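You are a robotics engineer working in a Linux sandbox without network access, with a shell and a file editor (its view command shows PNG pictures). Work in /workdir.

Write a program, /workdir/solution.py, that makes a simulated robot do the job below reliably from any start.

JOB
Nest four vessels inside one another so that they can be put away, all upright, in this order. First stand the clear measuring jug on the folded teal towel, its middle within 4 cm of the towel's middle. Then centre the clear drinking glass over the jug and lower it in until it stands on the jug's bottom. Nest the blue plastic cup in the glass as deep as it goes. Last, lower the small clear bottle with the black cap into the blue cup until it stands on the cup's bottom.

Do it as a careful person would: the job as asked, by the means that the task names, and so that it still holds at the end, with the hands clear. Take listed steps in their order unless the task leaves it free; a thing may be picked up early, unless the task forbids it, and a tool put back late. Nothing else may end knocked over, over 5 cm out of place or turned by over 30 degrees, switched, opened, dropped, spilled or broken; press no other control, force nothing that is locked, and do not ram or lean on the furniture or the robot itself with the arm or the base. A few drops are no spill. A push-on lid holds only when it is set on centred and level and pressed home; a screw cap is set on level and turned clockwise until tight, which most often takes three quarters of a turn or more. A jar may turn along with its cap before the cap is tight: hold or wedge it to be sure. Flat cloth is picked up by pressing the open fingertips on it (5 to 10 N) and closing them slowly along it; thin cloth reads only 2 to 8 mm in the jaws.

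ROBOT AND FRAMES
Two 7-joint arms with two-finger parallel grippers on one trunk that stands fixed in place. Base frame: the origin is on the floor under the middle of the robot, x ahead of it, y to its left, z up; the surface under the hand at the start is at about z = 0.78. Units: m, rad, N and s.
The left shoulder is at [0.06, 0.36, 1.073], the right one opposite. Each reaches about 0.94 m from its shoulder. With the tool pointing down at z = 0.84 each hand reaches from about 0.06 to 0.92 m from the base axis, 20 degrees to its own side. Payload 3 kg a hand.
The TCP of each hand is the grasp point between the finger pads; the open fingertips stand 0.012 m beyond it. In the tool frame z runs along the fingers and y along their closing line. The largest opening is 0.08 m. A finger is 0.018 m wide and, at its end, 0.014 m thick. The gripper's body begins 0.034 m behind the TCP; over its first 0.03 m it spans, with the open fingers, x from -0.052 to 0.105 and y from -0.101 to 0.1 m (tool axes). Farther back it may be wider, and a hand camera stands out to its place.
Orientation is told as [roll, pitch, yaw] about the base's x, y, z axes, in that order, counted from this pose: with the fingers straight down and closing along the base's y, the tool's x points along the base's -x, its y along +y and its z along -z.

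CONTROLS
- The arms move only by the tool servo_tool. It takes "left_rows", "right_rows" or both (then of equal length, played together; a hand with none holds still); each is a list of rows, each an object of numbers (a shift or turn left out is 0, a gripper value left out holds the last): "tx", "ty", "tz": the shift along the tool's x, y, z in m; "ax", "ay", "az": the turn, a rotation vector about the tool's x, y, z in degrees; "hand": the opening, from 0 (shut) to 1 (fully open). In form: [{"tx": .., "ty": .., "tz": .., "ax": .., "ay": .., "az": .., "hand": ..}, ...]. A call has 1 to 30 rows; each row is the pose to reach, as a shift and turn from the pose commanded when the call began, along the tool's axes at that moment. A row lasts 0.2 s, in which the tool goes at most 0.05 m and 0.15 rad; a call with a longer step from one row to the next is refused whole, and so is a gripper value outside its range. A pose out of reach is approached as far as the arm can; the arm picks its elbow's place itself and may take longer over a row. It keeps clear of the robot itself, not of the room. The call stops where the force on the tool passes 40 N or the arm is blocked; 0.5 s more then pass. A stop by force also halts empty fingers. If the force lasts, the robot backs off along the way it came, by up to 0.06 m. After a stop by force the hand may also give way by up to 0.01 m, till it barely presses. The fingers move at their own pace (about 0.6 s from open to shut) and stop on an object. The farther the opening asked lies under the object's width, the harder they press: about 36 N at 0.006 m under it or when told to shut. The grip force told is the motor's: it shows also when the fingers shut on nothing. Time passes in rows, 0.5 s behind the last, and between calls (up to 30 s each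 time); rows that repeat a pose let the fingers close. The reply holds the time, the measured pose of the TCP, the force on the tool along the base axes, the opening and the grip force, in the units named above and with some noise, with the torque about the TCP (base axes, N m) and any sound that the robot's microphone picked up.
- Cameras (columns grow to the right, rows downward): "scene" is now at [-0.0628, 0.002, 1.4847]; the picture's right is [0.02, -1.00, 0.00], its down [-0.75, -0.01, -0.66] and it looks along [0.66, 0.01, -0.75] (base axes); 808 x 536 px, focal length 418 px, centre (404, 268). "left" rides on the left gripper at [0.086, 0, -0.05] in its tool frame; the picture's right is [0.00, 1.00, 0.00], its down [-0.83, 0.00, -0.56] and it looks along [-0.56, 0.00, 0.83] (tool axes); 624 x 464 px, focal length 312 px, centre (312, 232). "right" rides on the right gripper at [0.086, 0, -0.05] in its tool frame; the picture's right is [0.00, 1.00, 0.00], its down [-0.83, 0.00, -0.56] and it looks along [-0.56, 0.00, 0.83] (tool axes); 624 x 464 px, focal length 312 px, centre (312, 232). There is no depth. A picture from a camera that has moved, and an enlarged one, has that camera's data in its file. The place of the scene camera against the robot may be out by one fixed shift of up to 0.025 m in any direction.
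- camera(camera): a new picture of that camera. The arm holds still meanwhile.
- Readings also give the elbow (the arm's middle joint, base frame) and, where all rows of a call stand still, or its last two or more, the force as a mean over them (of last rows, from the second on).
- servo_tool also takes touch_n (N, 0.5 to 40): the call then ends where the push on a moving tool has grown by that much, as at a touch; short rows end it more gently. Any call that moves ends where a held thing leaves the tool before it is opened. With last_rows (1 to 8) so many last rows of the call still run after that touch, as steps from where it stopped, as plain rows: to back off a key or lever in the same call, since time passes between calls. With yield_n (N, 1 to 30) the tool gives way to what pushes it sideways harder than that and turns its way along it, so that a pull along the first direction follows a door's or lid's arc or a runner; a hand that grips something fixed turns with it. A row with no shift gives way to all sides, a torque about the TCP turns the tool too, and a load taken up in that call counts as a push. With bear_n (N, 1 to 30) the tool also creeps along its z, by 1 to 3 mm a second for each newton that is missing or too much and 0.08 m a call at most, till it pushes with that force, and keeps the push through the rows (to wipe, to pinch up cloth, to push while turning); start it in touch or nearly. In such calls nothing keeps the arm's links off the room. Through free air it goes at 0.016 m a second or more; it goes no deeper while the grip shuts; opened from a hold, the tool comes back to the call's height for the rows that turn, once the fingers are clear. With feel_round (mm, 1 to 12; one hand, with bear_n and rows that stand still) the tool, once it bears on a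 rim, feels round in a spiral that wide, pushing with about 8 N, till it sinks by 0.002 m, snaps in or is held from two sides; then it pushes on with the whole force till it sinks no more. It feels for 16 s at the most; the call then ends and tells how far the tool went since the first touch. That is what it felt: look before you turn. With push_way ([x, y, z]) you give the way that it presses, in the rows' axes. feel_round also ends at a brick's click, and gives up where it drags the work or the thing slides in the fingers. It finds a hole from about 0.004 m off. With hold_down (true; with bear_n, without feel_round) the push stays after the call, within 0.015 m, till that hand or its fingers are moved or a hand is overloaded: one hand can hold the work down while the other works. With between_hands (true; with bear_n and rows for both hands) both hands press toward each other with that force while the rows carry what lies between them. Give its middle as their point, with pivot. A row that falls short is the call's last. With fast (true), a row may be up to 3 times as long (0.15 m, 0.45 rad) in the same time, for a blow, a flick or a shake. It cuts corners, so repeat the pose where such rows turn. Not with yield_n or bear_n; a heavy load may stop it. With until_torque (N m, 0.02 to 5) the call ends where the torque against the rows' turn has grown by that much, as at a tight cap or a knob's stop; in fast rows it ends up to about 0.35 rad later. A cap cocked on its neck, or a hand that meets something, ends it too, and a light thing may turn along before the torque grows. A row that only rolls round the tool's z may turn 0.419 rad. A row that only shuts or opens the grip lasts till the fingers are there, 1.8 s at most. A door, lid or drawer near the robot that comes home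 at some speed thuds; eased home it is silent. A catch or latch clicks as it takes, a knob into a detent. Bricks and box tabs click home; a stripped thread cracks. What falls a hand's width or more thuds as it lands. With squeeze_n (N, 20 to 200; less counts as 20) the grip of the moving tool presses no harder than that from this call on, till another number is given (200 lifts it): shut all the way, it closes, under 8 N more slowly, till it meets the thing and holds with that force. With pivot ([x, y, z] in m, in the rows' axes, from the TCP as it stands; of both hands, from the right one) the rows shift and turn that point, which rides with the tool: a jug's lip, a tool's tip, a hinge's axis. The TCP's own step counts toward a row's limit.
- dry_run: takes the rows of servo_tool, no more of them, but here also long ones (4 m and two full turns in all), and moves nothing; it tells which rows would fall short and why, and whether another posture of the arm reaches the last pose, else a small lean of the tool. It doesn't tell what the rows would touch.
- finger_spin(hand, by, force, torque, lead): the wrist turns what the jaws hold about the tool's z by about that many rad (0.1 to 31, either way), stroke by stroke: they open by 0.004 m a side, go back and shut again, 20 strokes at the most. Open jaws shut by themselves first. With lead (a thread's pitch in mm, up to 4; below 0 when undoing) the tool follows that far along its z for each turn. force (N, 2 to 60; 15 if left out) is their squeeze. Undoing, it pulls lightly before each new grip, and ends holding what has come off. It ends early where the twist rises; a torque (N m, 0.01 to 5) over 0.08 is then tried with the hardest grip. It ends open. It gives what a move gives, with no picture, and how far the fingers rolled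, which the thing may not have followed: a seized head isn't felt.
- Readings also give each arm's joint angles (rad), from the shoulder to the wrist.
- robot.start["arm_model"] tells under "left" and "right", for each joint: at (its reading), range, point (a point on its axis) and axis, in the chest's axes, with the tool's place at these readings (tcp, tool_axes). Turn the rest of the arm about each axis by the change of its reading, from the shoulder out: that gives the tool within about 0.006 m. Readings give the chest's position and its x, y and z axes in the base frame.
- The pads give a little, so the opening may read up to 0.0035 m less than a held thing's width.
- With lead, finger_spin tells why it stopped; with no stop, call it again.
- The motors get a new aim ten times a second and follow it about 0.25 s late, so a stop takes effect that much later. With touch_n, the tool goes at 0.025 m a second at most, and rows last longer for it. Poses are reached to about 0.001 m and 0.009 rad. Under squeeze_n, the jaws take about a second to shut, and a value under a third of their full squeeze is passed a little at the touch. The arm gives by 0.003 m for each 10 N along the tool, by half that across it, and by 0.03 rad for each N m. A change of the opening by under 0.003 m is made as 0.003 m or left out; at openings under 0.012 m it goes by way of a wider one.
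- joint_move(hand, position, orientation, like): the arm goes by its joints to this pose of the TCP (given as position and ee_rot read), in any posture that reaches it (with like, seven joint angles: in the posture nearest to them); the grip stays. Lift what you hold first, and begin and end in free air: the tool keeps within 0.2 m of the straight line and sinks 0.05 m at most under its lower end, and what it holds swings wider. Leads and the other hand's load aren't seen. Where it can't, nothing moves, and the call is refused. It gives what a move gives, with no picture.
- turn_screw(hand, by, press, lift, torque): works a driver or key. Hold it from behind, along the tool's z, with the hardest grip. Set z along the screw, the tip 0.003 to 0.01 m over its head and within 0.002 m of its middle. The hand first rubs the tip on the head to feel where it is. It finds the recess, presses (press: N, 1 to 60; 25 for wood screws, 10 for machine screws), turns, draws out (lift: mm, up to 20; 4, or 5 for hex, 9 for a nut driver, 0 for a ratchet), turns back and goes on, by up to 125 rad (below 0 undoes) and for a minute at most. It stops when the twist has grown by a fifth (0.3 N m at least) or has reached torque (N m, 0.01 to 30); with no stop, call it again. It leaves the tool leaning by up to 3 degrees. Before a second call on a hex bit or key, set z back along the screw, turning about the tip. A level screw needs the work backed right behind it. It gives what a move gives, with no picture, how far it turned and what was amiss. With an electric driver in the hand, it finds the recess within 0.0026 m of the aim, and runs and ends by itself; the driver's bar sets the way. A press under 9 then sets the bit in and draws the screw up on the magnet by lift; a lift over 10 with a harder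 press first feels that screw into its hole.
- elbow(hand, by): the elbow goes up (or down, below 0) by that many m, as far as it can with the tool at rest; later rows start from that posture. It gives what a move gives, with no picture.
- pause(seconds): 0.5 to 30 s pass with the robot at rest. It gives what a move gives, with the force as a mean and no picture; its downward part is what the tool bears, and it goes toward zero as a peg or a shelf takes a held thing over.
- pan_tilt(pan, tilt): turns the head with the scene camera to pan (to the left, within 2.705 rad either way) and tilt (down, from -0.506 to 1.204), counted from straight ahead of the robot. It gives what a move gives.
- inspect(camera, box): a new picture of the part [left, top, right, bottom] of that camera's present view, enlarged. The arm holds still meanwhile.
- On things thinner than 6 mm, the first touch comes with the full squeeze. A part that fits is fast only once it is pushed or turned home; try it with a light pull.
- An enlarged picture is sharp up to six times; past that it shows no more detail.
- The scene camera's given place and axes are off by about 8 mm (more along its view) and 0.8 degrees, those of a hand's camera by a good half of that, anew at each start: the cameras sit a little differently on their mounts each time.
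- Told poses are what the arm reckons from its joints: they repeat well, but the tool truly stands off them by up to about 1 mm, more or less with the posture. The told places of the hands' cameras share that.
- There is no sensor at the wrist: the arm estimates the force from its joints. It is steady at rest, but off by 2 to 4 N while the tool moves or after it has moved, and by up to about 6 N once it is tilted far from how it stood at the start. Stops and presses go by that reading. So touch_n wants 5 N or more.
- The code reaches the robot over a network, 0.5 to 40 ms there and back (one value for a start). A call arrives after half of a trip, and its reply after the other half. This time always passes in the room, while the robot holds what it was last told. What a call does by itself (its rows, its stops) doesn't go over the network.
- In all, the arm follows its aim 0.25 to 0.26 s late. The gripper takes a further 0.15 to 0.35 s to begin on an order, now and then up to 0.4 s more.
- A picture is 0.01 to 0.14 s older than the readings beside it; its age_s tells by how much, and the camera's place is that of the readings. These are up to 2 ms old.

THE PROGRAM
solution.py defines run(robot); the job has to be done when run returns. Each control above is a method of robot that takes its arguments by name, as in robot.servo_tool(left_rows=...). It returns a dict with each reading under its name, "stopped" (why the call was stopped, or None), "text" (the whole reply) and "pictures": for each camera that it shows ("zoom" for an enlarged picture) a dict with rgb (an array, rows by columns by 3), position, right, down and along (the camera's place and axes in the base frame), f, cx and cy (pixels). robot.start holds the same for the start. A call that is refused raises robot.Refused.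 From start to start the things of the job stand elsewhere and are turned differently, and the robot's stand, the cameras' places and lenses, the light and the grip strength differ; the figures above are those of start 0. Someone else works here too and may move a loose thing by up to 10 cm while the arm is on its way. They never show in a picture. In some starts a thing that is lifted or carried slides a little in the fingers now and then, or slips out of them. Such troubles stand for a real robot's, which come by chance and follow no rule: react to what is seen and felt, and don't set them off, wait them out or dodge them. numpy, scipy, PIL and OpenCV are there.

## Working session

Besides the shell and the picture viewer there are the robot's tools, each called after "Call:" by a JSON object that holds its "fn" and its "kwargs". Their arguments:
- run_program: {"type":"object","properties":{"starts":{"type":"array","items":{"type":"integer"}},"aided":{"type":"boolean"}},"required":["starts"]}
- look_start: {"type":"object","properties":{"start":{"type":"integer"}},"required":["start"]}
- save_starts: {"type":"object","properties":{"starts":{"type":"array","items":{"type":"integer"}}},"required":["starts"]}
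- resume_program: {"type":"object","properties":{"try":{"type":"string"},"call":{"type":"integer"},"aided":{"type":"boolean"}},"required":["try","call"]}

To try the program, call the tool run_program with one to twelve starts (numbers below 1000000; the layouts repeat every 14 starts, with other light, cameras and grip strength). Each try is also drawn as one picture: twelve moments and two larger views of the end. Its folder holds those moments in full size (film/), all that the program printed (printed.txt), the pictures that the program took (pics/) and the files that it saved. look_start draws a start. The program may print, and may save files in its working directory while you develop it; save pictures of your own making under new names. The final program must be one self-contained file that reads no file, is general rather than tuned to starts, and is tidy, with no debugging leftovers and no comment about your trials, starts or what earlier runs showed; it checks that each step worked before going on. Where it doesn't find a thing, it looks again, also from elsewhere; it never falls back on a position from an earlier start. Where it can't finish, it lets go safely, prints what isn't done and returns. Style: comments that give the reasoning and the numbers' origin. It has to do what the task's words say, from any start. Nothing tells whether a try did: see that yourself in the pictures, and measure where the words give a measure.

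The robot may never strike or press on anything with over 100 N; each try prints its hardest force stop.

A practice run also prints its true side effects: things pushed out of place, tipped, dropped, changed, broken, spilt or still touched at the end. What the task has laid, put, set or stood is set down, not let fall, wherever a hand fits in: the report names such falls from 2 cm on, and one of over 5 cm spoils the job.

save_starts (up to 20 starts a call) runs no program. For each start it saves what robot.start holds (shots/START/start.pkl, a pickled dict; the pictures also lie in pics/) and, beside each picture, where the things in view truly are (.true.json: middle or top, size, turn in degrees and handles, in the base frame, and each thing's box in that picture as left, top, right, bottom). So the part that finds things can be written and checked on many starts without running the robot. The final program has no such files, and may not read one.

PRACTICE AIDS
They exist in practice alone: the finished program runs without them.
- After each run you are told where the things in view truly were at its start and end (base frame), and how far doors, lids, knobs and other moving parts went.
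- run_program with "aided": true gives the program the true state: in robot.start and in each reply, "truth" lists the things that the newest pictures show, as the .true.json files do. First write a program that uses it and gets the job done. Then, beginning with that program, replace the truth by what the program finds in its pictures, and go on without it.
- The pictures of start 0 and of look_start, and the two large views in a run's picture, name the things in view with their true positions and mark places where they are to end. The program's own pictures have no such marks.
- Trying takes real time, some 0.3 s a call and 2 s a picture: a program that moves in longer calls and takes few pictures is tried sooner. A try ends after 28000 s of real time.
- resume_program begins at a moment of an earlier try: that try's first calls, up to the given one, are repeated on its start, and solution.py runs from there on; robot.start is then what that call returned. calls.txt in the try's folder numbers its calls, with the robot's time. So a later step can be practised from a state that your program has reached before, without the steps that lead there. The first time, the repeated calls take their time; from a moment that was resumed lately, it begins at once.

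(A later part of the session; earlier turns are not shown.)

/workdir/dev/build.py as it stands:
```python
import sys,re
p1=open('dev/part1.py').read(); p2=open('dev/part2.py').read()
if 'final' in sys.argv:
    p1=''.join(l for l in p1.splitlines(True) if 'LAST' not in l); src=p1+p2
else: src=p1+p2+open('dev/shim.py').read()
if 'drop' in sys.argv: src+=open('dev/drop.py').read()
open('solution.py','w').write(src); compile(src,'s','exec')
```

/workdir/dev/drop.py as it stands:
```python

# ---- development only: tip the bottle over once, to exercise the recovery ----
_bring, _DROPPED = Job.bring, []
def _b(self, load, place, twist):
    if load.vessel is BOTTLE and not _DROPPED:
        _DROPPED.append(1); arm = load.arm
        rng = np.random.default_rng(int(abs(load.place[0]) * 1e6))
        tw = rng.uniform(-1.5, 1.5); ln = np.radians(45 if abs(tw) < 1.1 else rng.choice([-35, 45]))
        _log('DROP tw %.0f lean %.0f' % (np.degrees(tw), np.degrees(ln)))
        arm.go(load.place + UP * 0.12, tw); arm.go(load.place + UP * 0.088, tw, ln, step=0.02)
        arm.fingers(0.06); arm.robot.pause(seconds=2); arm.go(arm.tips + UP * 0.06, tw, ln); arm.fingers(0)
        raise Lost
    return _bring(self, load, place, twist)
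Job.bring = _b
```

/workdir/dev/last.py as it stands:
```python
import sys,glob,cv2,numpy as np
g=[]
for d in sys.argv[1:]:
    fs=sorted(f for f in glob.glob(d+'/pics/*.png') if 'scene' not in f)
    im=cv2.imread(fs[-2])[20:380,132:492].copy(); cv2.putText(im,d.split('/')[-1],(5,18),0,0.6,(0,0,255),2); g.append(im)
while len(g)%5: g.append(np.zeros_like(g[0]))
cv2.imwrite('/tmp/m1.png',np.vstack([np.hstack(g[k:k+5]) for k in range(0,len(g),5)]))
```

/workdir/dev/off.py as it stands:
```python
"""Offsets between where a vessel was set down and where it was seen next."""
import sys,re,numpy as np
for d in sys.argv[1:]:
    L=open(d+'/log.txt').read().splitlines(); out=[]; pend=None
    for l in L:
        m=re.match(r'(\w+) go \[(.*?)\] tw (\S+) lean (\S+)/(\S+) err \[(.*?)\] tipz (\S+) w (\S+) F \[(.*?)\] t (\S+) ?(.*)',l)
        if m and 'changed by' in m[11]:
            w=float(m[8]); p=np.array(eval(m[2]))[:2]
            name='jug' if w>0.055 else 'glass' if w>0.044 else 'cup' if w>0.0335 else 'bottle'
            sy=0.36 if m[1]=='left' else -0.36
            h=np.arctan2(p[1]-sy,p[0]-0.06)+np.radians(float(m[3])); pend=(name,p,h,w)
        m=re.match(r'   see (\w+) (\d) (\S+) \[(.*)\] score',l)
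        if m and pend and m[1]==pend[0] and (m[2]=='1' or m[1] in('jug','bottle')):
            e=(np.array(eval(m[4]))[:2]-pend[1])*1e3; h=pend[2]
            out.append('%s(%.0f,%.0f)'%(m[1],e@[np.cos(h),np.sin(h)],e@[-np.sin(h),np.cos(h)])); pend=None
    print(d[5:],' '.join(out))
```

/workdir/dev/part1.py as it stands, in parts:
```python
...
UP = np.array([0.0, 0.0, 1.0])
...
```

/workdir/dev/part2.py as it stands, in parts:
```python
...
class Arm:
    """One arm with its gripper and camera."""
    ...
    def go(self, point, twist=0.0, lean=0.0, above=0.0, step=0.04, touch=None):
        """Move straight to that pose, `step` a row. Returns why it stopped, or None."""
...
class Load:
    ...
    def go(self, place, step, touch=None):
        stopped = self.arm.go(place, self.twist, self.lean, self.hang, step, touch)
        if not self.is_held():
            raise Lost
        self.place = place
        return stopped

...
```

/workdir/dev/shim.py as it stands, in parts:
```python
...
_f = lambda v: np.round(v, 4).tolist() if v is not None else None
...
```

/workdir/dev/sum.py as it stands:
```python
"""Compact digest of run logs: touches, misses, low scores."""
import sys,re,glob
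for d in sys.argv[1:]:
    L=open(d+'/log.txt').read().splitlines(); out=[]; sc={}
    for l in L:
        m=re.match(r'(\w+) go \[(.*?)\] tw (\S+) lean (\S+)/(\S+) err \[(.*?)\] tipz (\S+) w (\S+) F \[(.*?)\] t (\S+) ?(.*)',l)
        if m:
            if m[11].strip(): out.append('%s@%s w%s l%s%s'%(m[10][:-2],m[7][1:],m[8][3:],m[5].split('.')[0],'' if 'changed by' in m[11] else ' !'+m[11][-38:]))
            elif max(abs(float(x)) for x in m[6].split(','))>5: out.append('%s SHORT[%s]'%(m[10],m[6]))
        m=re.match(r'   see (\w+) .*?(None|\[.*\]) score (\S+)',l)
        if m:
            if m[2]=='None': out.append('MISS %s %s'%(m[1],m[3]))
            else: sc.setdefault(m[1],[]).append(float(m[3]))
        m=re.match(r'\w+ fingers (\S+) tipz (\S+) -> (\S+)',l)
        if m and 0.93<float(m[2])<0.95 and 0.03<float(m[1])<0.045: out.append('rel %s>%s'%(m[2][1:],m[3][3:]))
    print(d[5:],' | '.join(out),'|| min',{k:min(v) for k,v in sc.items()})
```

Call:
{"fn": "resume_program", "kwargs": {"try": "026_start5", "call": 145, "aided": true}}

```text
start 5: the program ran to its end; ended at 220 s after 4 calls; force stops 0; side effects: travel bottle tipped; picture: runs/027_start5/film.png
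truly, at the start (base frame, m): measuring jug middle [0.827, 0.288, 0.852], turned 170.0 degrees; folded hand towel middle [0.73, 0.004, 0.807], turned 175.0 degrees; tooth glass middle [0.804, -0.206, 0.845], turned 28.0 degrees; plastic cup middle [0.846, -0.404, 0.83], turned 179.0 degrees; travel bottle middle [0.71, -0.35, 0.819], turned -180.0 degrees; travel bottle cap middle [0.71, -0.35, 0.854], turned 180.0 degrees
truly, at the end (base frame, m): measuring jug middle [0.727, 0.008, 0.908], turned 107.0 degrees; folded hand towel middle [0.73, 0.004, 0.807], turned 175.0 degrees; tooth glass middle [0.732, -0.005, 0.904], turned 44.0 degrees; plastic cup middle [0.732, -0.005, 0.9], turned -151.0 degrees; travel bottle middle [0.72, -0.326, 0.804], turned 6.0 degrees; travel bottle cap middle [0.722, -0.361, 0.804], turned 6.0 degrees; thursday lid middle [0.947, -0.35, 0.806], turned to -0.0 degrees (shut 0.0, open 115.0); friday lid middle [0.947, -0.38, 0.806], turned to -0.0 degrees (shut 0.0, open 115.0); wednesday lid middle [0.947, -0.32, 0.806], turned to -0.0 degrees (shut 0.0, open 115.0); saturday lid middle [0.947, -0.41, 0.806], turned to -0.0 degrees (shut 0.0, open 115.0); tuesday lid middle [0.947, -0.29, 0.806], turned to -0.0 degrees (shut 0.0, open 115.0); weekly pill box middle [0.95, -0.35, 0.792], turned -180.0 degrees; sunday lid middle [0.947, -0.44, 0.806], turned to -0.0 degrees (shut 0.0, open 115.0); monday lid middle [0.947, -0.26, 0.806], turned to -0.0 degrees (shut 0.0, open 115.0); nail brush middle [0.92, -0.56, 0.797], turned -160.0 degrees; sponge middle [0.93, -0.13, 0.796]
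truly, parts that move: dryer switch slides from 0 (shut) to 12 (open) mm: 0 at the start, 0 to 0 on the way, 0 at the end; left top drawer slides from 0 (shut) to 380 (open) mm: 0 at the start, 0 to 0 on the way, 0 at the end; monday lid turns from 0 (shut) to 115 (open) degrees: -0 at the start, -0 to -0 on the way, -0 at the end; tuesday lid turns from 0 (shut) to 115 (open) degrees: -0 at the start, -0 to -0 on the way, -0 at the end; wednesday lid turns from 0 (shut) to 115 (open) degrees: -0 at the start, -0 to -0 on the way, -0 at the end; thursday lid turns from 0 (shut) to 115 (open) degrees: -0 at the start, -0 to -0 on the way, -0 at the end; friday lid turns from 0 (shut) to 115 (open) degrees: -0 at the start, -0 to -0 on the way, -0 at the end; saturday lid turns from 0 (shut) to 115 (open) degrees: -0 at the start, -0 to -0 on the way, -0 at the end
23.1
stopped in row 3 (right hand): the held thing left the tool; the commanded pose is now the measured one 11.6
up w 0.0 tips [0.7101, -0.3461, 0.8866] [('ottle', [0.718, -0.326, 0.804], 90), ('e cap', [0.719, -0.361, 0.804], 90)]
later w 0.0 tips [0.7101, -0.3461, 0.8866] [('ottle', [0.72, -0.326, 0.804], 90), ('e cap', [0.722, -0.361, 0.804], 90)]
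```

```bash
cd /workdir && cat > dev/exp2.py <<'EOF'
def run(robot):
    arm = Arm(robot, 'right')
    def shot(name):
        r = robot.camera(camera='right'); t = r['truth']
        T = {x['name']: x for x in (t['things'] if isinstance(t, dict) else t)}
        print(name, 'w', arm.opening, r['right_finger_force'], 'tips', _f(arm.tips), [(k[-5:], T[k]['centre'], T[k].get('tilt')) for k in ('travel bottle', 'travel bottle cap') if k in T])
    shot('grip')
    for k in range(7):
        st = arm.go(arm.tips + UP * 0.013, np.radians(-89), np.radians(-40), step=0.03); shot(st)
EOF
cat dev/part1.py dev/part2.py dev/shim.py dev/exp2.py > solution.py
```

```text
(no output)
```

Call:
{"fn": "resume_program", "kwargs": {"try": "026_start5", "call": 145, "aided": true}}

```text
start 5: the program crashed; ended at 216 s after 1 calls; force stops 0; side effects: travel bottle tipped; travel bottle/cap is still touched; picture: runs/028_start5/film.png
truly, at the start (base frame, m): measuring jug middle [0.827, 0.288, 0.852], turned 170.0 degrees; folded hand towel middle [0.73, 0.004, 0.807], turned 175.0 degrees; tooth glass middle [0.804, -0.206, 0.845], turned 28.0 degrees; plastic cup middle [0.846, -0.404, 0.83], turned 179.0 degrees; travel bottle middle [0.71, -0.35, 0.819], turned -180.0 degrees; travel bottle cap middle [0.71, -0.35, 0.854], turned 180.0 degrees
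truly, at the end (base frame, m): measuring jug middle [0.727, 0.008, 0.908], turned 107.0 degrees; folded hand towel middle [0.73, 0.004, 0.807], turned 175.0 degrees; tooth glass middle [0.732, -0.005, 0.904], turned 44.0 degrees; plastic cup middle [0.732, -0.005, 0.9], turned -151.0 degrees; travel bottle middle [0.708, -0.314, 0.804], turned 2.0 degrees; travel bottle cap middle [0.71, -0.349, 0.804], turned 2.0 degrees; thursday lid middle [0.947, -0.35, 0.806], turned to -0.0 degrees (shut 0.0, open 115.0); friday lid middle [0.947, -0.38, 0.806], turned to -0.0 degrees (shut 0.0, open 115.0); wednesday lid middle [0.947, -0.32, 0.806], turned to -0.0 degrees (shut 0.0, open 115.0); weekly pill box middle [0.95, -0.35, 0.792], turned -180.0 degrees; saturday lid middle [0.947, -0.41, 0.806], turned to -0.0 degrees (shut 0.0, open 115.0); tuesday lid middle [0.947, -0.29, 0.806], turned to -0.0 degrees (shut 0.0, open 115.0); sunday lid middle [0.947, -0.44, 0.806], turned to -0.0 degrees (shut 0.0, open 115.0); monday lid middle [0.947, -0.26, 0.806], turned to -0.0 degrees (shut 0.0, open 115.0); right top drawer middle [0.818, -0.559, 0.632], slid to 0.0 (shut 0.0, open 0.38); sponge middle [0.93, -0.13, 0.796]
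truly, parts that move: thursday lid turns from 0 (shut) to 115 (open) degrees: -0 at the start, -0 to -0 on the way, -0 at the end; friday lid turns from 0 (shut) to 115 (open) degrees: -0 at the start, -0 to -0 on the way, -0 at the end; wednesday lid turns from 0 (shut) to 115 (open) degrees: -0 at the start, -0 to -0 on the way, -0 at the end; saturday lid turns from 0 (shut) to 115 (open) degrees: -0 at the start, -0 to -0 on the way, -0 at the end; tuesday lid turns from 0 (shut) to 115 (open) degrees: -0 at the start, -0 to -0 on the way, -0 at the end; sunday lid turns from 0 (shut) to 115 (open) degrees: -0 at the start, -0 to -0 on the way, -0 at the end; monday lid turns from 0 (shut) to 115 (open) degrees: -0 at the start, -0 to -0 on the way, -0 at the end; right top drawer slides from 0 (shut) to 380 (open) mm: 0 at the start, 0 to 0 on the way, 0 at the end
Traceback (most recent call last):
  File "solution.py", line 960, in run
    shot('grip')
    ~~~~^^^^^^^^
  File "solution.py", line 959, in shot
    print(name, 'w', arm.opening, r['right_finger_force'], 'tips', _f(arm.tips), [(k[-5:], T[k]['centre'], T[k].get('tilt')) for k in ('travel bottle', 'travel bottle cap') if k in T])
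                                  ~^^^^^^^^^^^^^^^^^^^^^^
KeyError: 'right_finger_force'
```

```bash
cd /workdir && sed -i "s/r\['right_finger_force'\], //" dev/exp2.py && cat dev/part1.py dev/part2.py dev/shim.py dev/exp2.py > solution.py
```

```text
(no output)
```

Call:
{"fn": "resume_program", "kwargs": {"try": "026_start5", "call": 145, "aided": true}}

```text
start 5: the program ran to its end; ended at 221 s after 15 calls; force stops 0; side effects: travel bottle tipped; picture: runs/029_start5/film.png
truly, at the start (base frame, m): measuring jug middle [0.827, 0.288, 0.852], turned 170.0 degrees; folded hand towel middle [0.73, 0.004, 0.807], turned 175.0 degrees; tooth glass middle [0.804, -0.206, 0.845], turned 28.0 degrees; plastic cup middle [0.846, -0.404, 0.83], turned 179.0 degrees; travel bottle middle [0.71, -0.35, 0.819], turned -180.0 degrees; travel bottle cap middle [0.71, -0.35, 0.854], turned 180.0 degrees
truly, at the end (base frame, m): measuring jug middle [0.727, 0.008, 0.908], turned 107.0 degrees; folded hand towel middle [0.73, 0.004, 0.807], turned 175.0 degrees; tooth glass middle [0.732, -0.005, 0.904], turned 44.0 degrees; plastic cup middle [0.732, -0.005, 0.9], turned -151.0 degrees; travel bottle middle [0.712, -0.323, 0.804], turned 0.0 degrees; travel bottle cap middle [0.712, -0.358, 0.804], turned 0.0 degrees; thursday lid middle [0.947, -0.35, 0.806], turned to -0.0 degrees (shut 0.0, open 115.0); friday lid middle [0.947, -0.38, 0.806], turned to -0.0 degrees (shut 0.0, open 115.0); wednesday lid middle [0.947, -0.32, 0.806], turned to -0.0 degrees (shut 0.0, open 115.0); saturday lid middle [0.947, -0.41, 0.806], turned to -0.0 degrees (shut 0.0, open 115.0); tuesday lid middle [0.947, -0.29, 0.806], turned to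 -0.0 degrees (shut 0.0, open 115.0); weekly pill box middle [0.95, -0.35, 0.792], turned -180.0 degrees; sunday lid middle [0.947, -0.44, 0.806], turned to -0.0 degrees (shut 0.0, open 115.0); monday lid middle [0.947, -0.26, 0.806], turned to -0.0 degrees (shut 0.0, open 115.0); sponge middle [0.93, -0.13, 0.796]; right top drawer middle [0.818, -0.559, 0.632], slid to 0.0 (shut 0.0, open 0.38)
truly, parts that move: thursday lid turns from 0 (shut) to 115 (open) degrees: -0 at the start, -0 to -0 on the way, -0 at the end; friday lid turns from 0 (shut) to 115 (open) degrees: -0 at the start, -0 to -0 on the way, -0 at the end; wednesday lid turns from 0 (shut) to 115 (open) degrees: -0 at the start, -0 to -0 on the way, -0 at the end; saturday lid turns from 0 (shut) to 115 (open) degrees: -0 at the start, -0 to -0 on the way, -0 at the end; tuesday lid turns from 0 (shut) to 115 (open) degrees: -0 at the start, -0 to -0 on the way, -0 at the end; sunday lid turns from 0 (shut) to 115 (open) degrees: -0 at the start, -0 to -0 on the way, -0 at the end; monday lid turns from 0 (shut) to 115 (open) degrees: -0 at the start, -0 to -0 on the way, -0 at the end; right top drawer slides from 0 (shut) to 380 (open) mm: 0 at the start, 0 to 0 on the way, 0 at the end
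grip w 0.0322 tips [0.7098, -0.3458, 0.7974] [('ottle', [0.708, -0.314, 0.804], 90), ('e cap', [0.71, -0.349, 0.804], 90)]
None w 0.0322 tips [0.7103, -0.3462, 0.8099] [('ottle', [0.709, -0.314, 0.817], 90), ('e cap', [0.71, -0.349, 0.817], 90)]
None w 0.0328 tips [0.7097, -0.3461, 0.8235] [('ottle', [0.71, -0.327, 0.806], 99), ('e cap', [0.711, -0.361, 0.801], 99)]
stopped in row 1 (right hand): the held thing left the tool; the commanded pose is now the measured one w 0.0 tips [0.7102, -0.3458, 0.8272] [('ottle', [0.712, -0.323, 0.804], 90), ('e cap', [0.712, -0.358, 0.804], 90)]
None w 0.0 tips [0.7101, -0.3461, 0.8395] [('ottle', [0.712, -0.323, 0.804], 90), ('e cap', [0.712, -0.358, 0.804], 90)]
None w 0.0 tips [0.7099, -0.346, 0.8533] [('ottle', [0.712, -0.323, 0.804], 90), ('e cap', [0.712, -0.358, 0.804], 90)]
None w 0.0 tips [0.7099, -0.3462, 0.8655] [('ottle', [0.712, -0.323, 0.804], 90), ('e cap', [0.712, -0.358, 0.804], 90)]
None w 0.0 tips [0.71, -0.3457, 0.8781] [('ottle', [0.712, -0.323, 0.804], 90), ('e cap', [0.712, -0.358, 0.804], 90)]
```

```bash
cd /workdir && python3 dev/build.py && grep -c DROP solution.py
```

```text
0
```

Call:
{"fn": "run_program", "kwargs": {"starts": [28,29,30,31,32,33,34,35,36,37,38,39]}}

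```text
start 28: the program ran to its end; ended at 172 s after 109 calls; force stops 0; side effects: none; picture: runs/030_start28/film.png
truly, at the start (base frame, m): measuring jug middle [0.685, 0.391, 0.852], turned -56.0 degrees; folded hand towel middle [0.658, 0.138, 0.807], turned -89.0 degrees; tooth glass middle [0.803, -0.355, 0.845], turned 21.0 degrees; plastic cup middle [0.677, -0.446, 0.83], turned 33.0 degrees; travel bottle middle [0.66, -0.35, 0.819], turned -180.0 degrees; travel bottle cap middle [0.66, -0.35, 0.854], turned 180.0 degrees
truly, at the end (base frame, m): measuring jug middle [0.654, 0.124, 0.908], turned -80.0 degrees; folded hand towel middle [0.658, 0.138, 0.807], turned -89.0 degrees; tooth glass middle [0.649, 0.137, 0.904], turned 62.0 degrees; plastic cup middle [0.649, 0.137, 0.9], turned 80.0 degrees
truly, parts that move: dryer switch slides from 0 (shut) to 12 (open) mm: 0 at the start, 0 to 0 on the way, 0 at the end; left top drawer slides from 0 (shut) to 380 (open) mm: 0 at the start, 0 to 0 on the way, 0 at the end; thursday lid turns from 0 (shut) to 115 (open) degrees: -0 at the start, -0 to -0 on the way, -0 at the end; friday lid turns from 0 (shut) to 115 (open) degrees: -0 at the start, -0 to -0 on the way, -0 at the end; wednesday lid turns from 0 (shut) to 115 (open) degrees: -0 at the start, -0 to -0 on the way, -0 at the end; saturday lid turns from 0 (shut) to 115 (open) degrees: -0 at the start, -0 to -0 on the way, -0 at the end; tuesday lid turns from 0 (shut) to 115 (open) degrees: -0 at the start, -0 to -0 on the way, -0 at the end; sunday lid turns from 0 (shut) to 115 (open) degrees: -0 at the start, -0 to -0 on the way, -0 at the end
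Done: bottle in cup in glass in jug, on the towel.

start 29: the program ran to its end; ended at 171 s after 109 calls; force stops 0; side effects: none; picture: runs/030_start29/film.png
truly, at the start (base frame, m): measuring jug middle [0.755, 0.417, 0.852], turned -155.0 degrees; folded hand towel middle [0.769, 0.016, 0.807], turned -30.0 degrees; tooth glass middle [0.882, -0.259, 0.845], turned -38.0 degrees; plastic cup middle [0.758, -0.419, 0.83], turned 8.0 degrees; travel bottle middle [0.76, -0.3, 0.819], turned -180.0 degrees
truly, at the end (base frame, m): measuring jug middle [0.742, 0.014, 0.908], turned 158.0 degrees; folded hand towel middle [0.769, 0.016, 0.807], turned -30.0 degrees; tooth glass middle [0.754, 0.008, 0.904], turned -17.0 degrees; plastic cup middle [0.754, 0.008, 0.9], turned 41.0 degrees
truly, parts that move: dryer switch slides from 0 (shut) to 12 (open) mm: 0 at the start, 0 to 0 on the way, 0 at the end; left top drawer slides from 0 (shut) to 380 (open) mm: 0 at the start, 0 to 0 on the way, 0 at the end; toothbrush button slides from 0 (shut) to 2 (open) mm: -0 at the start, -0 to -0 on the way, -0 at the end; monday lid turns from 0 (shut) to 115 (open) degrees: -0 at the start, -0 to -0 on the way, -0 at the end; tuesday lid turns from 0 (shut) to 115 (open) degrees: -0 at the start, -0 to -0 on the way, -0 at the end; wednesday lid turns from 0 (shut) to 115 (open) degrees: -0 at the start, -0 to -0 on the way, -0 at the end; thursday lid turns from 0 (shut) to 115 (open) degrees: -0 at the start, -0 to -0 on the way, -0 at the end; friday lid turns from 0 (shut) to 115 (open) degrees: -0 at the start, -0 to -0 on the way, -0 at the end
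Done: bottle in cup in glass in jug, on the towel.

start 30: the program ran to its end; ended at 169 s after 109 calls; force stops 0; side effects: none; picture: runs/030_start30/film.png
truly, at the start (base frame, m): measuring jug middle [0.685, 0.456, 0.852], turned 107.0 degrees; folded hand towel middle [0.718, 0.049, 0.807], turned -124.0 degrees; tooth glass middle [0.645, -0.205, 0.845], turned -37.0 degrees; plastic cup middle [0.859, -0.266, 0.83], turned 86.0 degrees; travel bottle middle [0.71, -0.35, 0.819], turned -180.0 degrees; travel bottle cap middle [0.71, -0.35, 0.854], turned 180.0 degrees
truly, at the end (base frame, m): measuring jug middle [0.714, 0.052, 0.908], turned 89.0 degrees; folded hand towel middle [0.718, 0.049, 0.807], turned -124.0 degrees; tooth glass middle [0.716, 0.039, 0.904], turned -17.0 degrees; plastic cup middle [0.717, 0.039, 0.9], turned 119.0 degrees; travel bottle middle [0.717, 0.038, 0.893], turned -149.0 degrees
truly, parts that move: dryer switch slides from 0 (shut) to 12 (open) mm: 0 at the start, 0 to 0 on the way, 0 at the end; left top drawer slides from 0 (shut) to 380 (open) mm: 0 at the start, 0 to 0 on the way, 0 at the end; monday lid turns from 0 (shut) to 115 (open) degrees: -0 at the start, -0 to -0 on the way, -0 at the end; tuesday lid turns from 0 (shut) to 115 (open) degrees: -0 at the start, -0 to -0 on the way, -0 at the end; thursday lid turns from 0 (shut) to 115 (open) degrees: -0 at the start, -0 to -0 on the way, -0 at the end; friday lid turns from 0 (shut) to 115 (open) degrees: -0 at the start, -0 to -0 on the way, -0 at the end; saturday lid turns from 0 (shut) to 115 (open) degrees: -0 at the start, -0 to -0 on the way, -0 at the end; sunday lid turns from 0 (shut) to 115 (open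) degrees: -0 at the start, -0 to -0 on the way, -0 at the end
Done: bottle in cup in glass in jug, on the towel.

start 31: the program ran to its end; ended at 168 s after 109 calls; force stops 0; side effects: none; picture: runs/030_start31/film.png
truly, at the start (base frame, m): measuring jug middle [0.778, 0.448, 0.852], turned -80.0 degrees; folded hand towel middle [0.701, 0.055, 0.807], turned 85.0 degrees; tooth glass middle [0.667, -0.258, 0.845], turned -9.0 degrees; plastic cup middle [0.802, -0.32, 0.83], turned -81.0 degrees; travel bottle middle [0.71, -0.4, 0.819], turned 180.0 degrees; travel bottle cap middle [0.71, -0.4, 0.854], turned 180.0 degrees
truly, at the end (base frame, m): measuring jug middle [0.701, 0.045, 0.908], turned -93.0 degrees; folded hand towel middle [0.701, 0.054, 0.807], turned 85.0 degrees; tooth glass middle [0.699, 0.059, 0.904], turned 13.0 degrees; plastic cup middle [0.699, 0.059, 0.9], turned -50.0 degrees
truly, parts that move: dryer switch slides from 0 (shut) to 12 (open) mm: 0 at the start, 0 to 0 on the way, 0 at the end; left top drawer slides from 0 (shut) to 380 (open) mm: 0 at the start, 0 to 0 on the way, 0 at the end; toothbrush button slides from 0 (shut) to 2 (open) mm: -0 at the start, -0 to -0 on the way, -0 at the end; monday lid turns from 0 (shut) to 115 (open) degrees: -0 at the start, -0 to -0 on the way, -0 at the end; tuesday lid turns from 0 (shut) to 115 (open) degrees: -0 at the start, -0 to -0 on the way, -0 at the end; wednesday lid turns from 0 (shut) to 115 (open) degrees: -0 at the start, -0 to -0 on the way, -0 at the end; thursday lid turns from 0 (shut) to 115 (open) degrees: -0 at the start, -0 to -0 on the way, -0 at the end; friday lid turns from 0 (shut) to 115 (open) degrees: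 -0 at the start, -0 to -0 on the way, -0 at the end
Done: bottle in cup in glass in jug, on the towel.

start 32: the program ran to its end; ended at 176 s after 109 calls; force stops 0; side effects: none; picture: runs/030_start32/film.png
truly, at the start (base frame, m): measuring jug middle [0.732, 0.373, 0.852], turned 113.0 degrees; folded hand towel middle [0.692, 0.12, 0.807], turned -93.0 degrees; tooth glass middle [0.822, -0.208, 0.845], turned 97.0 degrees; plastic cup middle [0.794, -0.533, 0.83], turned -45.0 degrees; travel bottle middle [0.71, -0.35, 0.819], turned 180.0 degrees; travel bottle cap middle [0.71, -0.35, 0.854], turned 180.0 degrees
truly, at the end (base frame, m): measuring jug middle [0.682, 0.117, 0.908], turned 90.0 degrees; folded hand towel middle [0.693, 0.12, 0.807], turned -93.0 degrees; tooth glass middle [0.685, 0.101, 0.904], turned 120.0 degrees; plastic cup middle [0.685, 0.101, 0.9], turned 1.0 degrees; travel bottle middle [0.684, 0.101, 0.893], turned -144.0 degrees
truly, parts that move: dryer switch slides from 0 (shut) to 12 (open) mm: 0 at the start, 0 to 0 on the way, 0 at the end; left top drawer slides from 0 (shut) to 380 (open) mm: 0 at the start, 0 to 0 on the way, 0 at the end; toothbrush button slides from 0 (shut) to 2 (open) mm: -0 at the start, -0 to -0 on the way, -0 at the end; tuesday lid turns from 0 (shut) to 115 (open) degrees: -0 at the start, -0 to -0 on the way, -0 at the end; wednesday lid turns from 0 (shut) to 115 (open) degrees: -0 at the start, -0 to -0 on the way, -0 at the end; thursday lid turns from 0 (shut) to 115 (open) degrees: -0 at the start, -0 to -0 on the way, -0 at the end; friday lid turns from 0 (shut) to 115 (open) degrees: -0 at the start, -0 to -0 on the way, -0 at the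 end; saturday lid turns from 0 (shut) to 115 (open) degrees: -0 at the start, -0 to -0 on the way, -0 at the end
Done: bottle in cup in glass in jug, on the towel.

start 33: the program ran to its end; ended at 175 s after 109 calls; force stops 0; side effects: none; picture: runs/030_start33/film.png
truly, at the start (base frame, m): measuring jug middle [0.827, 0.288, 0.852], turned 170.0 degrees; folded hand towel middle [0.73, 0.004, 0.807], turned 175.0 degrees; tooth glass middle [0.804, -0.206, 0.845], turned 28.0 degrees; plastic cup middle [0.846, -0.404, 0.83], turned 179.0 degrees; travel bottle middle [0.71, -0.35, 0.819], turned -180.0 degrees; travel bottle cap middle [0.71, -0.35, 0.854], turned 180.0 degrees
truly, at the end (base frame, m): measuring jug middle [0.728, 0.009, 0.908], turned 107.0 degrees; folded hand towel middle [0.73, 0.004, 0.807], turned 175.0 degrees; tooth glass middle [0.731, -0.008, 0.904], turned 44.0 degrees; plastic cup middle [0.731, -0.008, 0.9], turned -150.0 degrees; travel bottle middle [0.73, -0.006, 0.893], turned -154.0 degrees
truly, parts that move: dryer switch slides from 0 (shut) to 12 (open) mm: 0 at the start, 0 to 0 on the way, 0 at the end; toothbrush button slides from 0 (shut) to 2 (open) mm: -0 at the start, -0 to -0 on the way, -0 at the end; left top drawer slides from 0 (shut) to 380 (open) mm: 0 at the start, 0 to 0 on the way, 0 at the end; monday lid turns from 0 (shut) to 115 (open) degrees: -0 at the start, -0 to -0 on the way, -0 at the end; tuesday lid turns from 0 (shut) to 115 (open) degrees: -0 at the start, -0 to -0 on the way, -0 at the end; wednesday lid turns from 0 (shut) to 115 (open) degrees: -0 at the start, -0 to -0 on the way, -0 at the end; thursday lid turns from 0 (shut) to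 115 (open) degrees: -0 at the start, -0 to -0 on the way, -0 at the end; friday lid turns from 0 (shut) to 115 (open) degrees: -0 at the start, -0 to -0 on the way, -0 at the end
Done: bottle in cup in glass in jug, on the towel.

start 34: the program ran to its end; ended at 177 s after 123 calls; force stops 0; side effects: none; picture: runs/030_start34/film.png
truly, at the start (base frame, m): measuring jug middle [0.607, 0.33, 0.852], turned -173.0 degrees; folded hand towel middle [0.654, 0.051, 0.807], turned -155.0 degrees; tooth glass middle [0.607, -0.249, 0.845], turned 110.0 degrees; plastic cup middle [0.791, -0.355, 0.83], turned -11.0 degrees; travel bottle middle [0.66, -0.35, 0.819], turned 180.0 degrees; travel bottle cap middle [0.66, -0.35, 0.854], turned 180.0 degrees
truly, at the end (base frame, m): measuring jug middle [0.651, 0.05, 0.908], turned 168.0 degrees; folded hand towel middle [0.654, 0.051, 0.807], turned -155.0 degrees; tooth glass middle [0.667, 0.048, 0.904], turned 138.0 degrees; plastic cup middle [0.667, 0.048, 0.9], turned 23.0 degrees
truly, parts that move: dryer switch slides from 0 (shut) to 12 (open) mm: 0 at the start, 0 to 0 on the way, 0 at the end; left top drawer slides from 0 (shut) to 380 (open) mm: 0 at the start, 0 to 0 on the way, 0 at the end; toothbrush button slides from 0 (shut) to 2 (open) mm: -0 at the start, -0 to -0 on the way, -0 at the end; monday lid turns from 0 (shut) to 115 (open) degrees: -0 at the start, -0 to -0 on the way, -0 at the end; tuesday lid turns from 0 (shut) to 115 (open) degrees: -0 at the start, -0 to -0 on the way, -0 at the end; wednesday lid turns from 0 (shut) to 115 (open) degrees: -0 at the start, -0 to -0 on the way, -0 at the end; thursday lid turns from 0 (shut) to 115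 (open) degrees: -0 at the start, -0 to -0 on the way, -0 at the end; friday lid turns from 0 (shut) to 115 (open) degrees: -0 at the start, -0 to -0 on the way, -0 at the end
Done: bottle in cup in glass in jug, on the towel.

start 35: the program ran to its end; ended at 168 s after 109 calls; force stops 0; side effects: none; picture: runs/030_start35/film.png
truly, at the start (base frame, m): measuring jug middle [0.661, 0.304, 0.852], turned 92.0 degrees; folded hand towel middle [0.721, -0.003, 0.807], turned -101.0 degrees; tooth glass middle [0.819, -0.23, 0.845], turned 79.0 degrees; plastic cup middle [0.693, -0.223, 0.83], turned -129.0 degrees; travel bottle middle [0.71, -0.4, 0.819], turned 180.0 degrees; travel bottle cap middle [0.71, -0.4, 0.854], turned 180.0 degrees
truly, at the end (base frame, m): measuring jug middle [0.727, 0.005, 0.908], turned 85.0 degrees; folded hand towel middle [0.721, -0.003, 0.807], turned -101.0 degrees; tooth glass middle [0.725, -0.01, 0.904], turned 97.0 degrees; plastic cup middle [0.725, -0.01, 0.9], turned -114.0 degrees; travel bottle middle [0.725, -0.012, 0.893], turned -148.0 degrees
truly, parts that move: dryer switch slides from 0 (shut) to 12 (open) mm: 0 at the start, 0 to 0 on the way, 0 at the end; left top drawer slides from 0 (shut) to 380 (open) mm: 0 at the start, 0 to 0 on the way, 0 at the end; monday lid turns from 0 (shut) to 115 (open) degrees: -0 at the start, -0 to -0 on the way, -0 at the end; tuesday lid turns from 0 (shut) to 115 (open) degrees: -0 at the start, -0 to -0 on the way, -0 at the end; toothbrush button slides from 0 (shut) to 2 (open) mm: -0 at the start, -0 to -0 on the way, -0 at the end; wednesday lid turns from 0 (shut) to 115 (open) degrees: -0 at the start, -0 to -0 on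 the way, -0 at the end; thursday lid turns from 0 (shut) to 115 (open) degrees: -0 at the start, -0 to -0 on the way, -0 at the end; friday lid turns from 0 (shut) to 115 (open) degrees: -0 at the start, -0 to -0 on the way, -0 at the end
Done: bottle in cup in glass in jug, on the towel.

start 36: the program ran to its end; ended at 171 s after 109 calls; force stops 0; side effects: none; picture: runs/030_start36/film.png
truly, at the start (base frame, m): measuring jug middle [0.771, 0.322, 0.852], turned 136.0 degrees; folded hand towel middle [0.803, 0.041, 0.807], turned 5.0 degrees; tooth glass middle [0.774, -0.195, 0.845], turned -109.0 degrees; plastic cup middle [0.87, -0.465, 0.83], turned 92.0 degrees; travel bottle middle [0.76, -0.35, 0.819], turned -180.0 degrees; travel bottle cap middle [0.76, -0.35, 0.854], turned 180.0 degrees
truly, at the end (base frame, m): measuring jug middle [0.78, 0.04, 0.908], turned 115.0 degrees; folded hand towel middle [0.803, 0.041, 0.807], turned 5.0 degrees; tooth glass middle [0.783, 0.027, 0.904], turned -94.0 degrees; plastic cup middle [0.783, 0.027, 0.9], turned 121.0 degrees
truly, parts that move: dryer switch slides from 0 (shut) to 12 (open) mm: 0 at the start, 0 to 0 on the way, 0 at the end; toothbrush button slides from 0 (shut) to 2 (open) mm: -0 at the start, -0 to -0 on the way, -0 at the end; left top drawer slides from 0 (shut) to 380 (open) mm: 0 at the start, 0 to 0 on the way, 0 at the end; monday lid turns from 0 (shut) to 115 (open) degrees: -0 at the start, -0 to -0 on the way, -0 at the end; tuesday lid turns from 0 (shut) to 115 (open) degrees: -0 at the start, -0 to -0 on the way, -0 at the end; wednesday lid turns from 0 (shut) to 115 (open) degrees: -0 at the start, -0 to -0 on the way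, -0 at the end; thursday lid turns from 0 (shut) to 115 (open) degrees: -0 at the start, -0 to -0 on the way, -0 at the end; friday lid turns from 0 (shut) to 115 (open) degrees: -0 at the start, -0 to -0 on the way, -0 at the end
Done: bottle in cup in glass in jug, on the towel.

start 37: the program ran to its end; ended at 160 s after 109 calls; force stops 0; side effects: none; picture: runs/030_start37/film.png
truly, at the start (base frame, m): measuring jug middle [0.687, 0.424, 0.852], turned -161.0 degrees; folded hand towel middle [0.733, 0.097, 0.807], turned 63.0 degrees; tooth glass middle [0.757, -0.197, 0.845], turned 51.0 degrees; plastic cup middle [0.811, -0.364, 0.83], turned 46.0 degrees; travel bottle middle [0.66, -0.35, 0.819], turned -180.0 degrees; travel bottle cap middle [0.66, -0.35, 0.854], turned 180.0 degrees
truly, at the end (base frame, m): measuring jug middle [0.706, 0.084, 0.908], turned 165.0 degrees; folded hand towel middle [0.733, 0.097, 0.807], turned 63.0 degrees; tooth glass middle [0.717, 0.08, 0.904], turned 72.0 degrees; plastic cup middle [0.716, 0.08, 0.9], turned 80.0 degrees; travel bottle middle [0.715, 0.081, 0.893], turned -146.0 degrees
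truly, parts that move: dryer switch slides from 0 (shut) to 12 (open) mm: 0 at the start, 0 to 0 on the way, 0 at the end; left top drawer slides from 0 (shut) to 380 (open) mm: 0 at the start, 0 to 0 on the way, 0 at the end; toothbrush button slides from 0 (shut) to 2 (open) mm: -0 at the start, -0 to -0 on the way, -0 at the end; monday lid turns from 0 (shut) to 115 (open) degrees: -0 at the start, -0 to -0 on the way, -0 at the end; tuesday lid turns from 0 (shut) to 115 (open) degrees: -0 at the start, -0 to -0 on the way, -0 at the end; wednesday lid turns from 0 (shut) to 115 (open) degrees: -0 at the start, -0 to -0 on the way, -0 at the end; thursday lid turns from 0 (shut) to 115 (open) degrees: -0 at the start, -0 to -0 on the way, -0 at the end; friday lid turns from 0 (shut) to 115 (open) degrees: -0 at the start, -0 to -0 on the way, -0 at the end
Done: bottle in cup in glass in jug, on the towel.

start 38: the program ran to its end; ended at 164 s after 109 calls; force stops 0; side effects: none; picture: runs/030_start38/film.png
truly, at the start (base frame, m): measuring jug middle [0.668, 0.31, 0.852], turned -42.0 degrees; folded hand towel middle [0.794, 0.028, 0.807], turned 179.0 degrees; tooth glass middle [0.794, -0.238, 0.845], turned -34.0 degrees; plastic cup middle [0.639, -0.315, 0.83], turned -16.0 degrees; travel bottle middle [0.71, -0.4, 0.819], turned -180.0 degrees; travel bottle cap middle [0.71, -0.4, 0.854], turned 180.0 degrees
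truly, at the end (base frame, m): measuring jug middle [0.78, 0.011, 0.908], turned -64.0 degrees; folded hand towel middle [0.794, 0.028, 0.807], turned 179.0 degrees; tooth glass middle [0.771, 0.022, 0.904], turned -13.0 degrees; plastic cup middle [0.771, 0.022, 0.9], turned 9.0 degrees
truly, parts that move: dryer switch slides from 0 (shut) to 12 (open) mm: 0 at the start, 0 to 0 on the way, 0 at the end; left top drawer slides from 0 (shut) to 380 (open) mm: 0 at the start, 0 to 0 on the way, 0 at the end; monday lid turns from 0 (shut) to 115 (open) degrees: -0 at the start, -0 to -0 on the way, -0 at the end; tuesday lid turns from 0 (shut) to 115 (open) degrees: -0 at the start, -0 to -0 on the way, -0 at the end; wednesday lid turns from 0 (shut) to 115 (open) degrees: -0 at the start, -0 to -0 on the way, -0 at the end; thursday lid turns from 0 (shut) to 115 (open) degrees: -0 at the start, -0 to -0 on the way, -0 at the end; friday lid turns from 0 (shut) to 115 (open) degrees: -0 at the start, -0 to -0 on the way, -0 at the end; saturday lid turns from 0 (shut) to 115 (open) degrees: -0 at the start, -0 to -0 on the way, -0 at the end
Done: bottle in cup in glass in jug, on the towel.

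start 39: the program ran to its end; ended at 171 s after 109 calls; force stops 0; side effects: none; picture: runs/030_start39/film.png
truly, at the start (base frame, m): measuring jug middle [0.746, 0.492, 0.852], turned 166.0 degrees; folded hand towel middle [0.748, 0.102, 0.807], turned -105.0 degrees; tooth glass middle [0.65, -0.17, 0.845], turned -145.0 degrees; plastic cup middle [0.687, -0.538, 0.83], turned -47.0 degrees; travel bottle middle [0.71, -0.4, 0.819], turned -180.0 degrees; travel bottle cap middle [0.71, -0.4, 0.854], turned 180.0 degrees
truly, at the end (base frame, m): measuring jug middle [0.735, 0.102, 0.908], turned 114.0 degrees; folded hand towel middle [0.748, 0.102, 0.807], turned -105.0 degrees; tooth glass middle [0.738, 0.089, 0.904], turned -128.0 degrees; plastic cup middle [0.739, 0.089, 0.9], turned 4.0 degrees
truly, parts that move: dryer switch slides from 0 (shut) to 12 (open) mm: 0 at the start, 0 to 0 on the way, 0 at the end; left top drawer slides from 0 (shut) to 380 (open) mm: 0 at the start, 0 to 0 on the way, 0 at the end; toothbrush button slides from 0 (shut) to 2 (open) mm: -0 at the start, -0 to -0 on the way, -0 at the end; monday lid turns from 0 (shut) to 115 (open) degrees: -0 at the start, -0 to -0 on the way, -0 at the end; tuesday lid turns from 0 (shut) to 115 (open) degrees: -0 at the start, -0 to -0 on the way, -0 at the end; wednesday lid turns from 0 (shut) to 115 (open) degrees: -0 at the start, -0 to -0 on the way, -0 at the end; thursday lid turns from 0 (shut) to 115 (open) degrees: -0 at the start, -0 to -0 on the way, -0 at the end; friday lid turns from 0 (shut) to 115 (open) degrees: -0 at the start, -0 to -0 on the way, -0 at the end
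Done: bottle in cup in glass in jug, on the towel.
```

```bash
cd /workdir && python3 dev/sum.py runs/030_* && python3 dev/off.py runs/030_* && python3 dev/last.py runs/030_*
```

```text
030_start28 38@.9385 w601 l0 | 82@.9522 w507 l0 | 119@.9418 w371 l0 | rel .9417>339 | 152@.9372 w316 l0 | rel .9409>359 || min {'jug': 0.49, 'glass': 0.56, 'cup': 0.73, 'bottle': 0.79, 'towel': 0.58}
030_start29 38@.9381 w588 l0 | 83@.9534 w503 l8 | 120@.9426 w363 l0 | rel .9425>333 | 151@.9390 w318 l0 | rel .9408>344 || min {'jug': 0.55, 'glass': 0.56, 'cup': 0.68, 'bottle': 0.83, 'towel': 0.58}
030_start30 38@.9369 w592 l0 | 80@.9531 w515 l0 | 117@.9426 w374 l1 | rel .9425>323 | 151@.9381 w317 l0 | rel .9400>346 || min {'jug': 0.54, 'glass': 0.62, 'cup': 0.68, 'bottle': 0.82, 'towel': 0.64}
030_start31 38@.9378 w597 l0 | 80@.9531 w501 l0 | 117@.9424 w363 l0 | rel .9423>322 | 149@.9387 w319 l0 | rel .9415>351 || min {'jug': 0.48, 'glass': 0.59, 'cup': 0.73, 'bottle': 0.83, 'towel': 0.61}
030_start32 40@.9377 w589 l0 | 84@.9541 w494 l0 | 124@.9426 w362 l0 | rel .9423>322 | 156@.9386 w319 l0 | rel .9415>358 || min {'jug': 0.52, 'glass': 0.66, 'cup': 0.74, 'bottle': 0.86, 'towel': 0.72}
030_start33 41@.9380 w584 l0 | 84@.9531 w504 l0 | 123@.9436 w36 l0 | rel .9436>304 | 155@.9397 w32 l0 | rel .9424>352 || min {'jug': 0.47, 'glass': 0.54, 'cup': 0.67, 'bottle': 0.81, 'towel': 0.61}
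030_start34 23@.9259 w204 l0 | 50@.9386 w587 l0 | 90@.9537 w508 l0 | 127@.9421 w37 l0 | rel .9420>334 | 158@.9385 w316 l0 | rel .9413>36 || min {'jug': 0.58, 'glass': 0.63, 'cup': 0.69, 'bottle': 0.82, 'towel': 0.64}
030_start35 38@.9373 w593 l0 | 80@.9531 w496 l0 | 116@.9427 w359 l0 | rel .9425>319 | 150@.9391 w319 l0 | rel .9418>35 || min {'jug': 0.56, 'glass': 0.58, 'cup': 0.71, 'bottle': 0.84, 'towel': 0.66}
030_start36 42@.9377 w581 l2 | 84@.9536 w502 l8 | 121@.9462 w372 l7 | rel .9463>331 | 152@.9417 w319 l7 | rel .9443>357 || min {'jug': 0.56, 'glass': 0.58, 'cup': 0.65, 'bottle': 0.84, 'towel': 0.6}
030_start37 36@.9384 w585 l0 | 77@.9528 w504 l0 | 112@.9436 w371 l0 | rel .9435>321 | 142@.9389 w317 l0 | rel .9420>351 || min {'jug': 0.42, 'glass': 0.61, 'cup': 0.74, 'bottle': 0.82, 'towel': 0.6}
030_start38 37@.9379 w594 l0 | 79@.9532 w499 l5 | 114@.9441 w365 l3 | rel .9437>324 | 145@.9404 w319 l3 | rel .9429>352 || min {'jug': 0.48, 'glass': 0.54, 'cup': 0.67, 'bottle': 0.88, 'towel': 0.59}
030_start39 39@.9373 w586 l0 | 82@.9531 w506 l6 | 119@.9453 w371 l6 | rel .9452>32 | 152@.9403 w317 l5 | rel .9436>358 || min {'jug': 0.52, 'glass': 0.52, 'cup': 0.68, 'bottle': 0.83, 'towel': 0.62}
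030_start28 jug(-2,-1) glass(-2,-1) cup(-1,0) bottle(-0,0)
030_start29 jug(3,-2) glass(-1,0) cup(0,-0) bottle(1,-1)
030_start30 jug(1,-3) glass(-0,1) cup(5,-1) bottle(0,-0)
030_start31 jug(-1,-0) glass(-2,1) cup(-0,-1) bottle(1,-1)
030_start32 jug(2,-0) glass(1,-1) cup(2,-0) bottle(1,-1)
030_start33 jug(1,-1) glass(0,-1) cup(-1,-0) bottle(1,1)
030_start34 jug(1,1) glass(2,-1) cup(1,0) bottle(3,-2)
030_start35 jug(0,0) glass(0,-0) cup(-1,-0) bottle(1,-2)
030_start36 jug(1,-2) glass(-1,1) cup(0,0) bottle(1,1)
030_start37 jug(2,-3) glass(-2,1) cup(-0,-0) bottle(0,1)
030_start38 jug(-1,-0) glass(-2,1) cup(-0,0) bottle(2,-0)
030_start39 jug(1,1) glass(-1,1) cup(0,1) bottle(1,-1)
```

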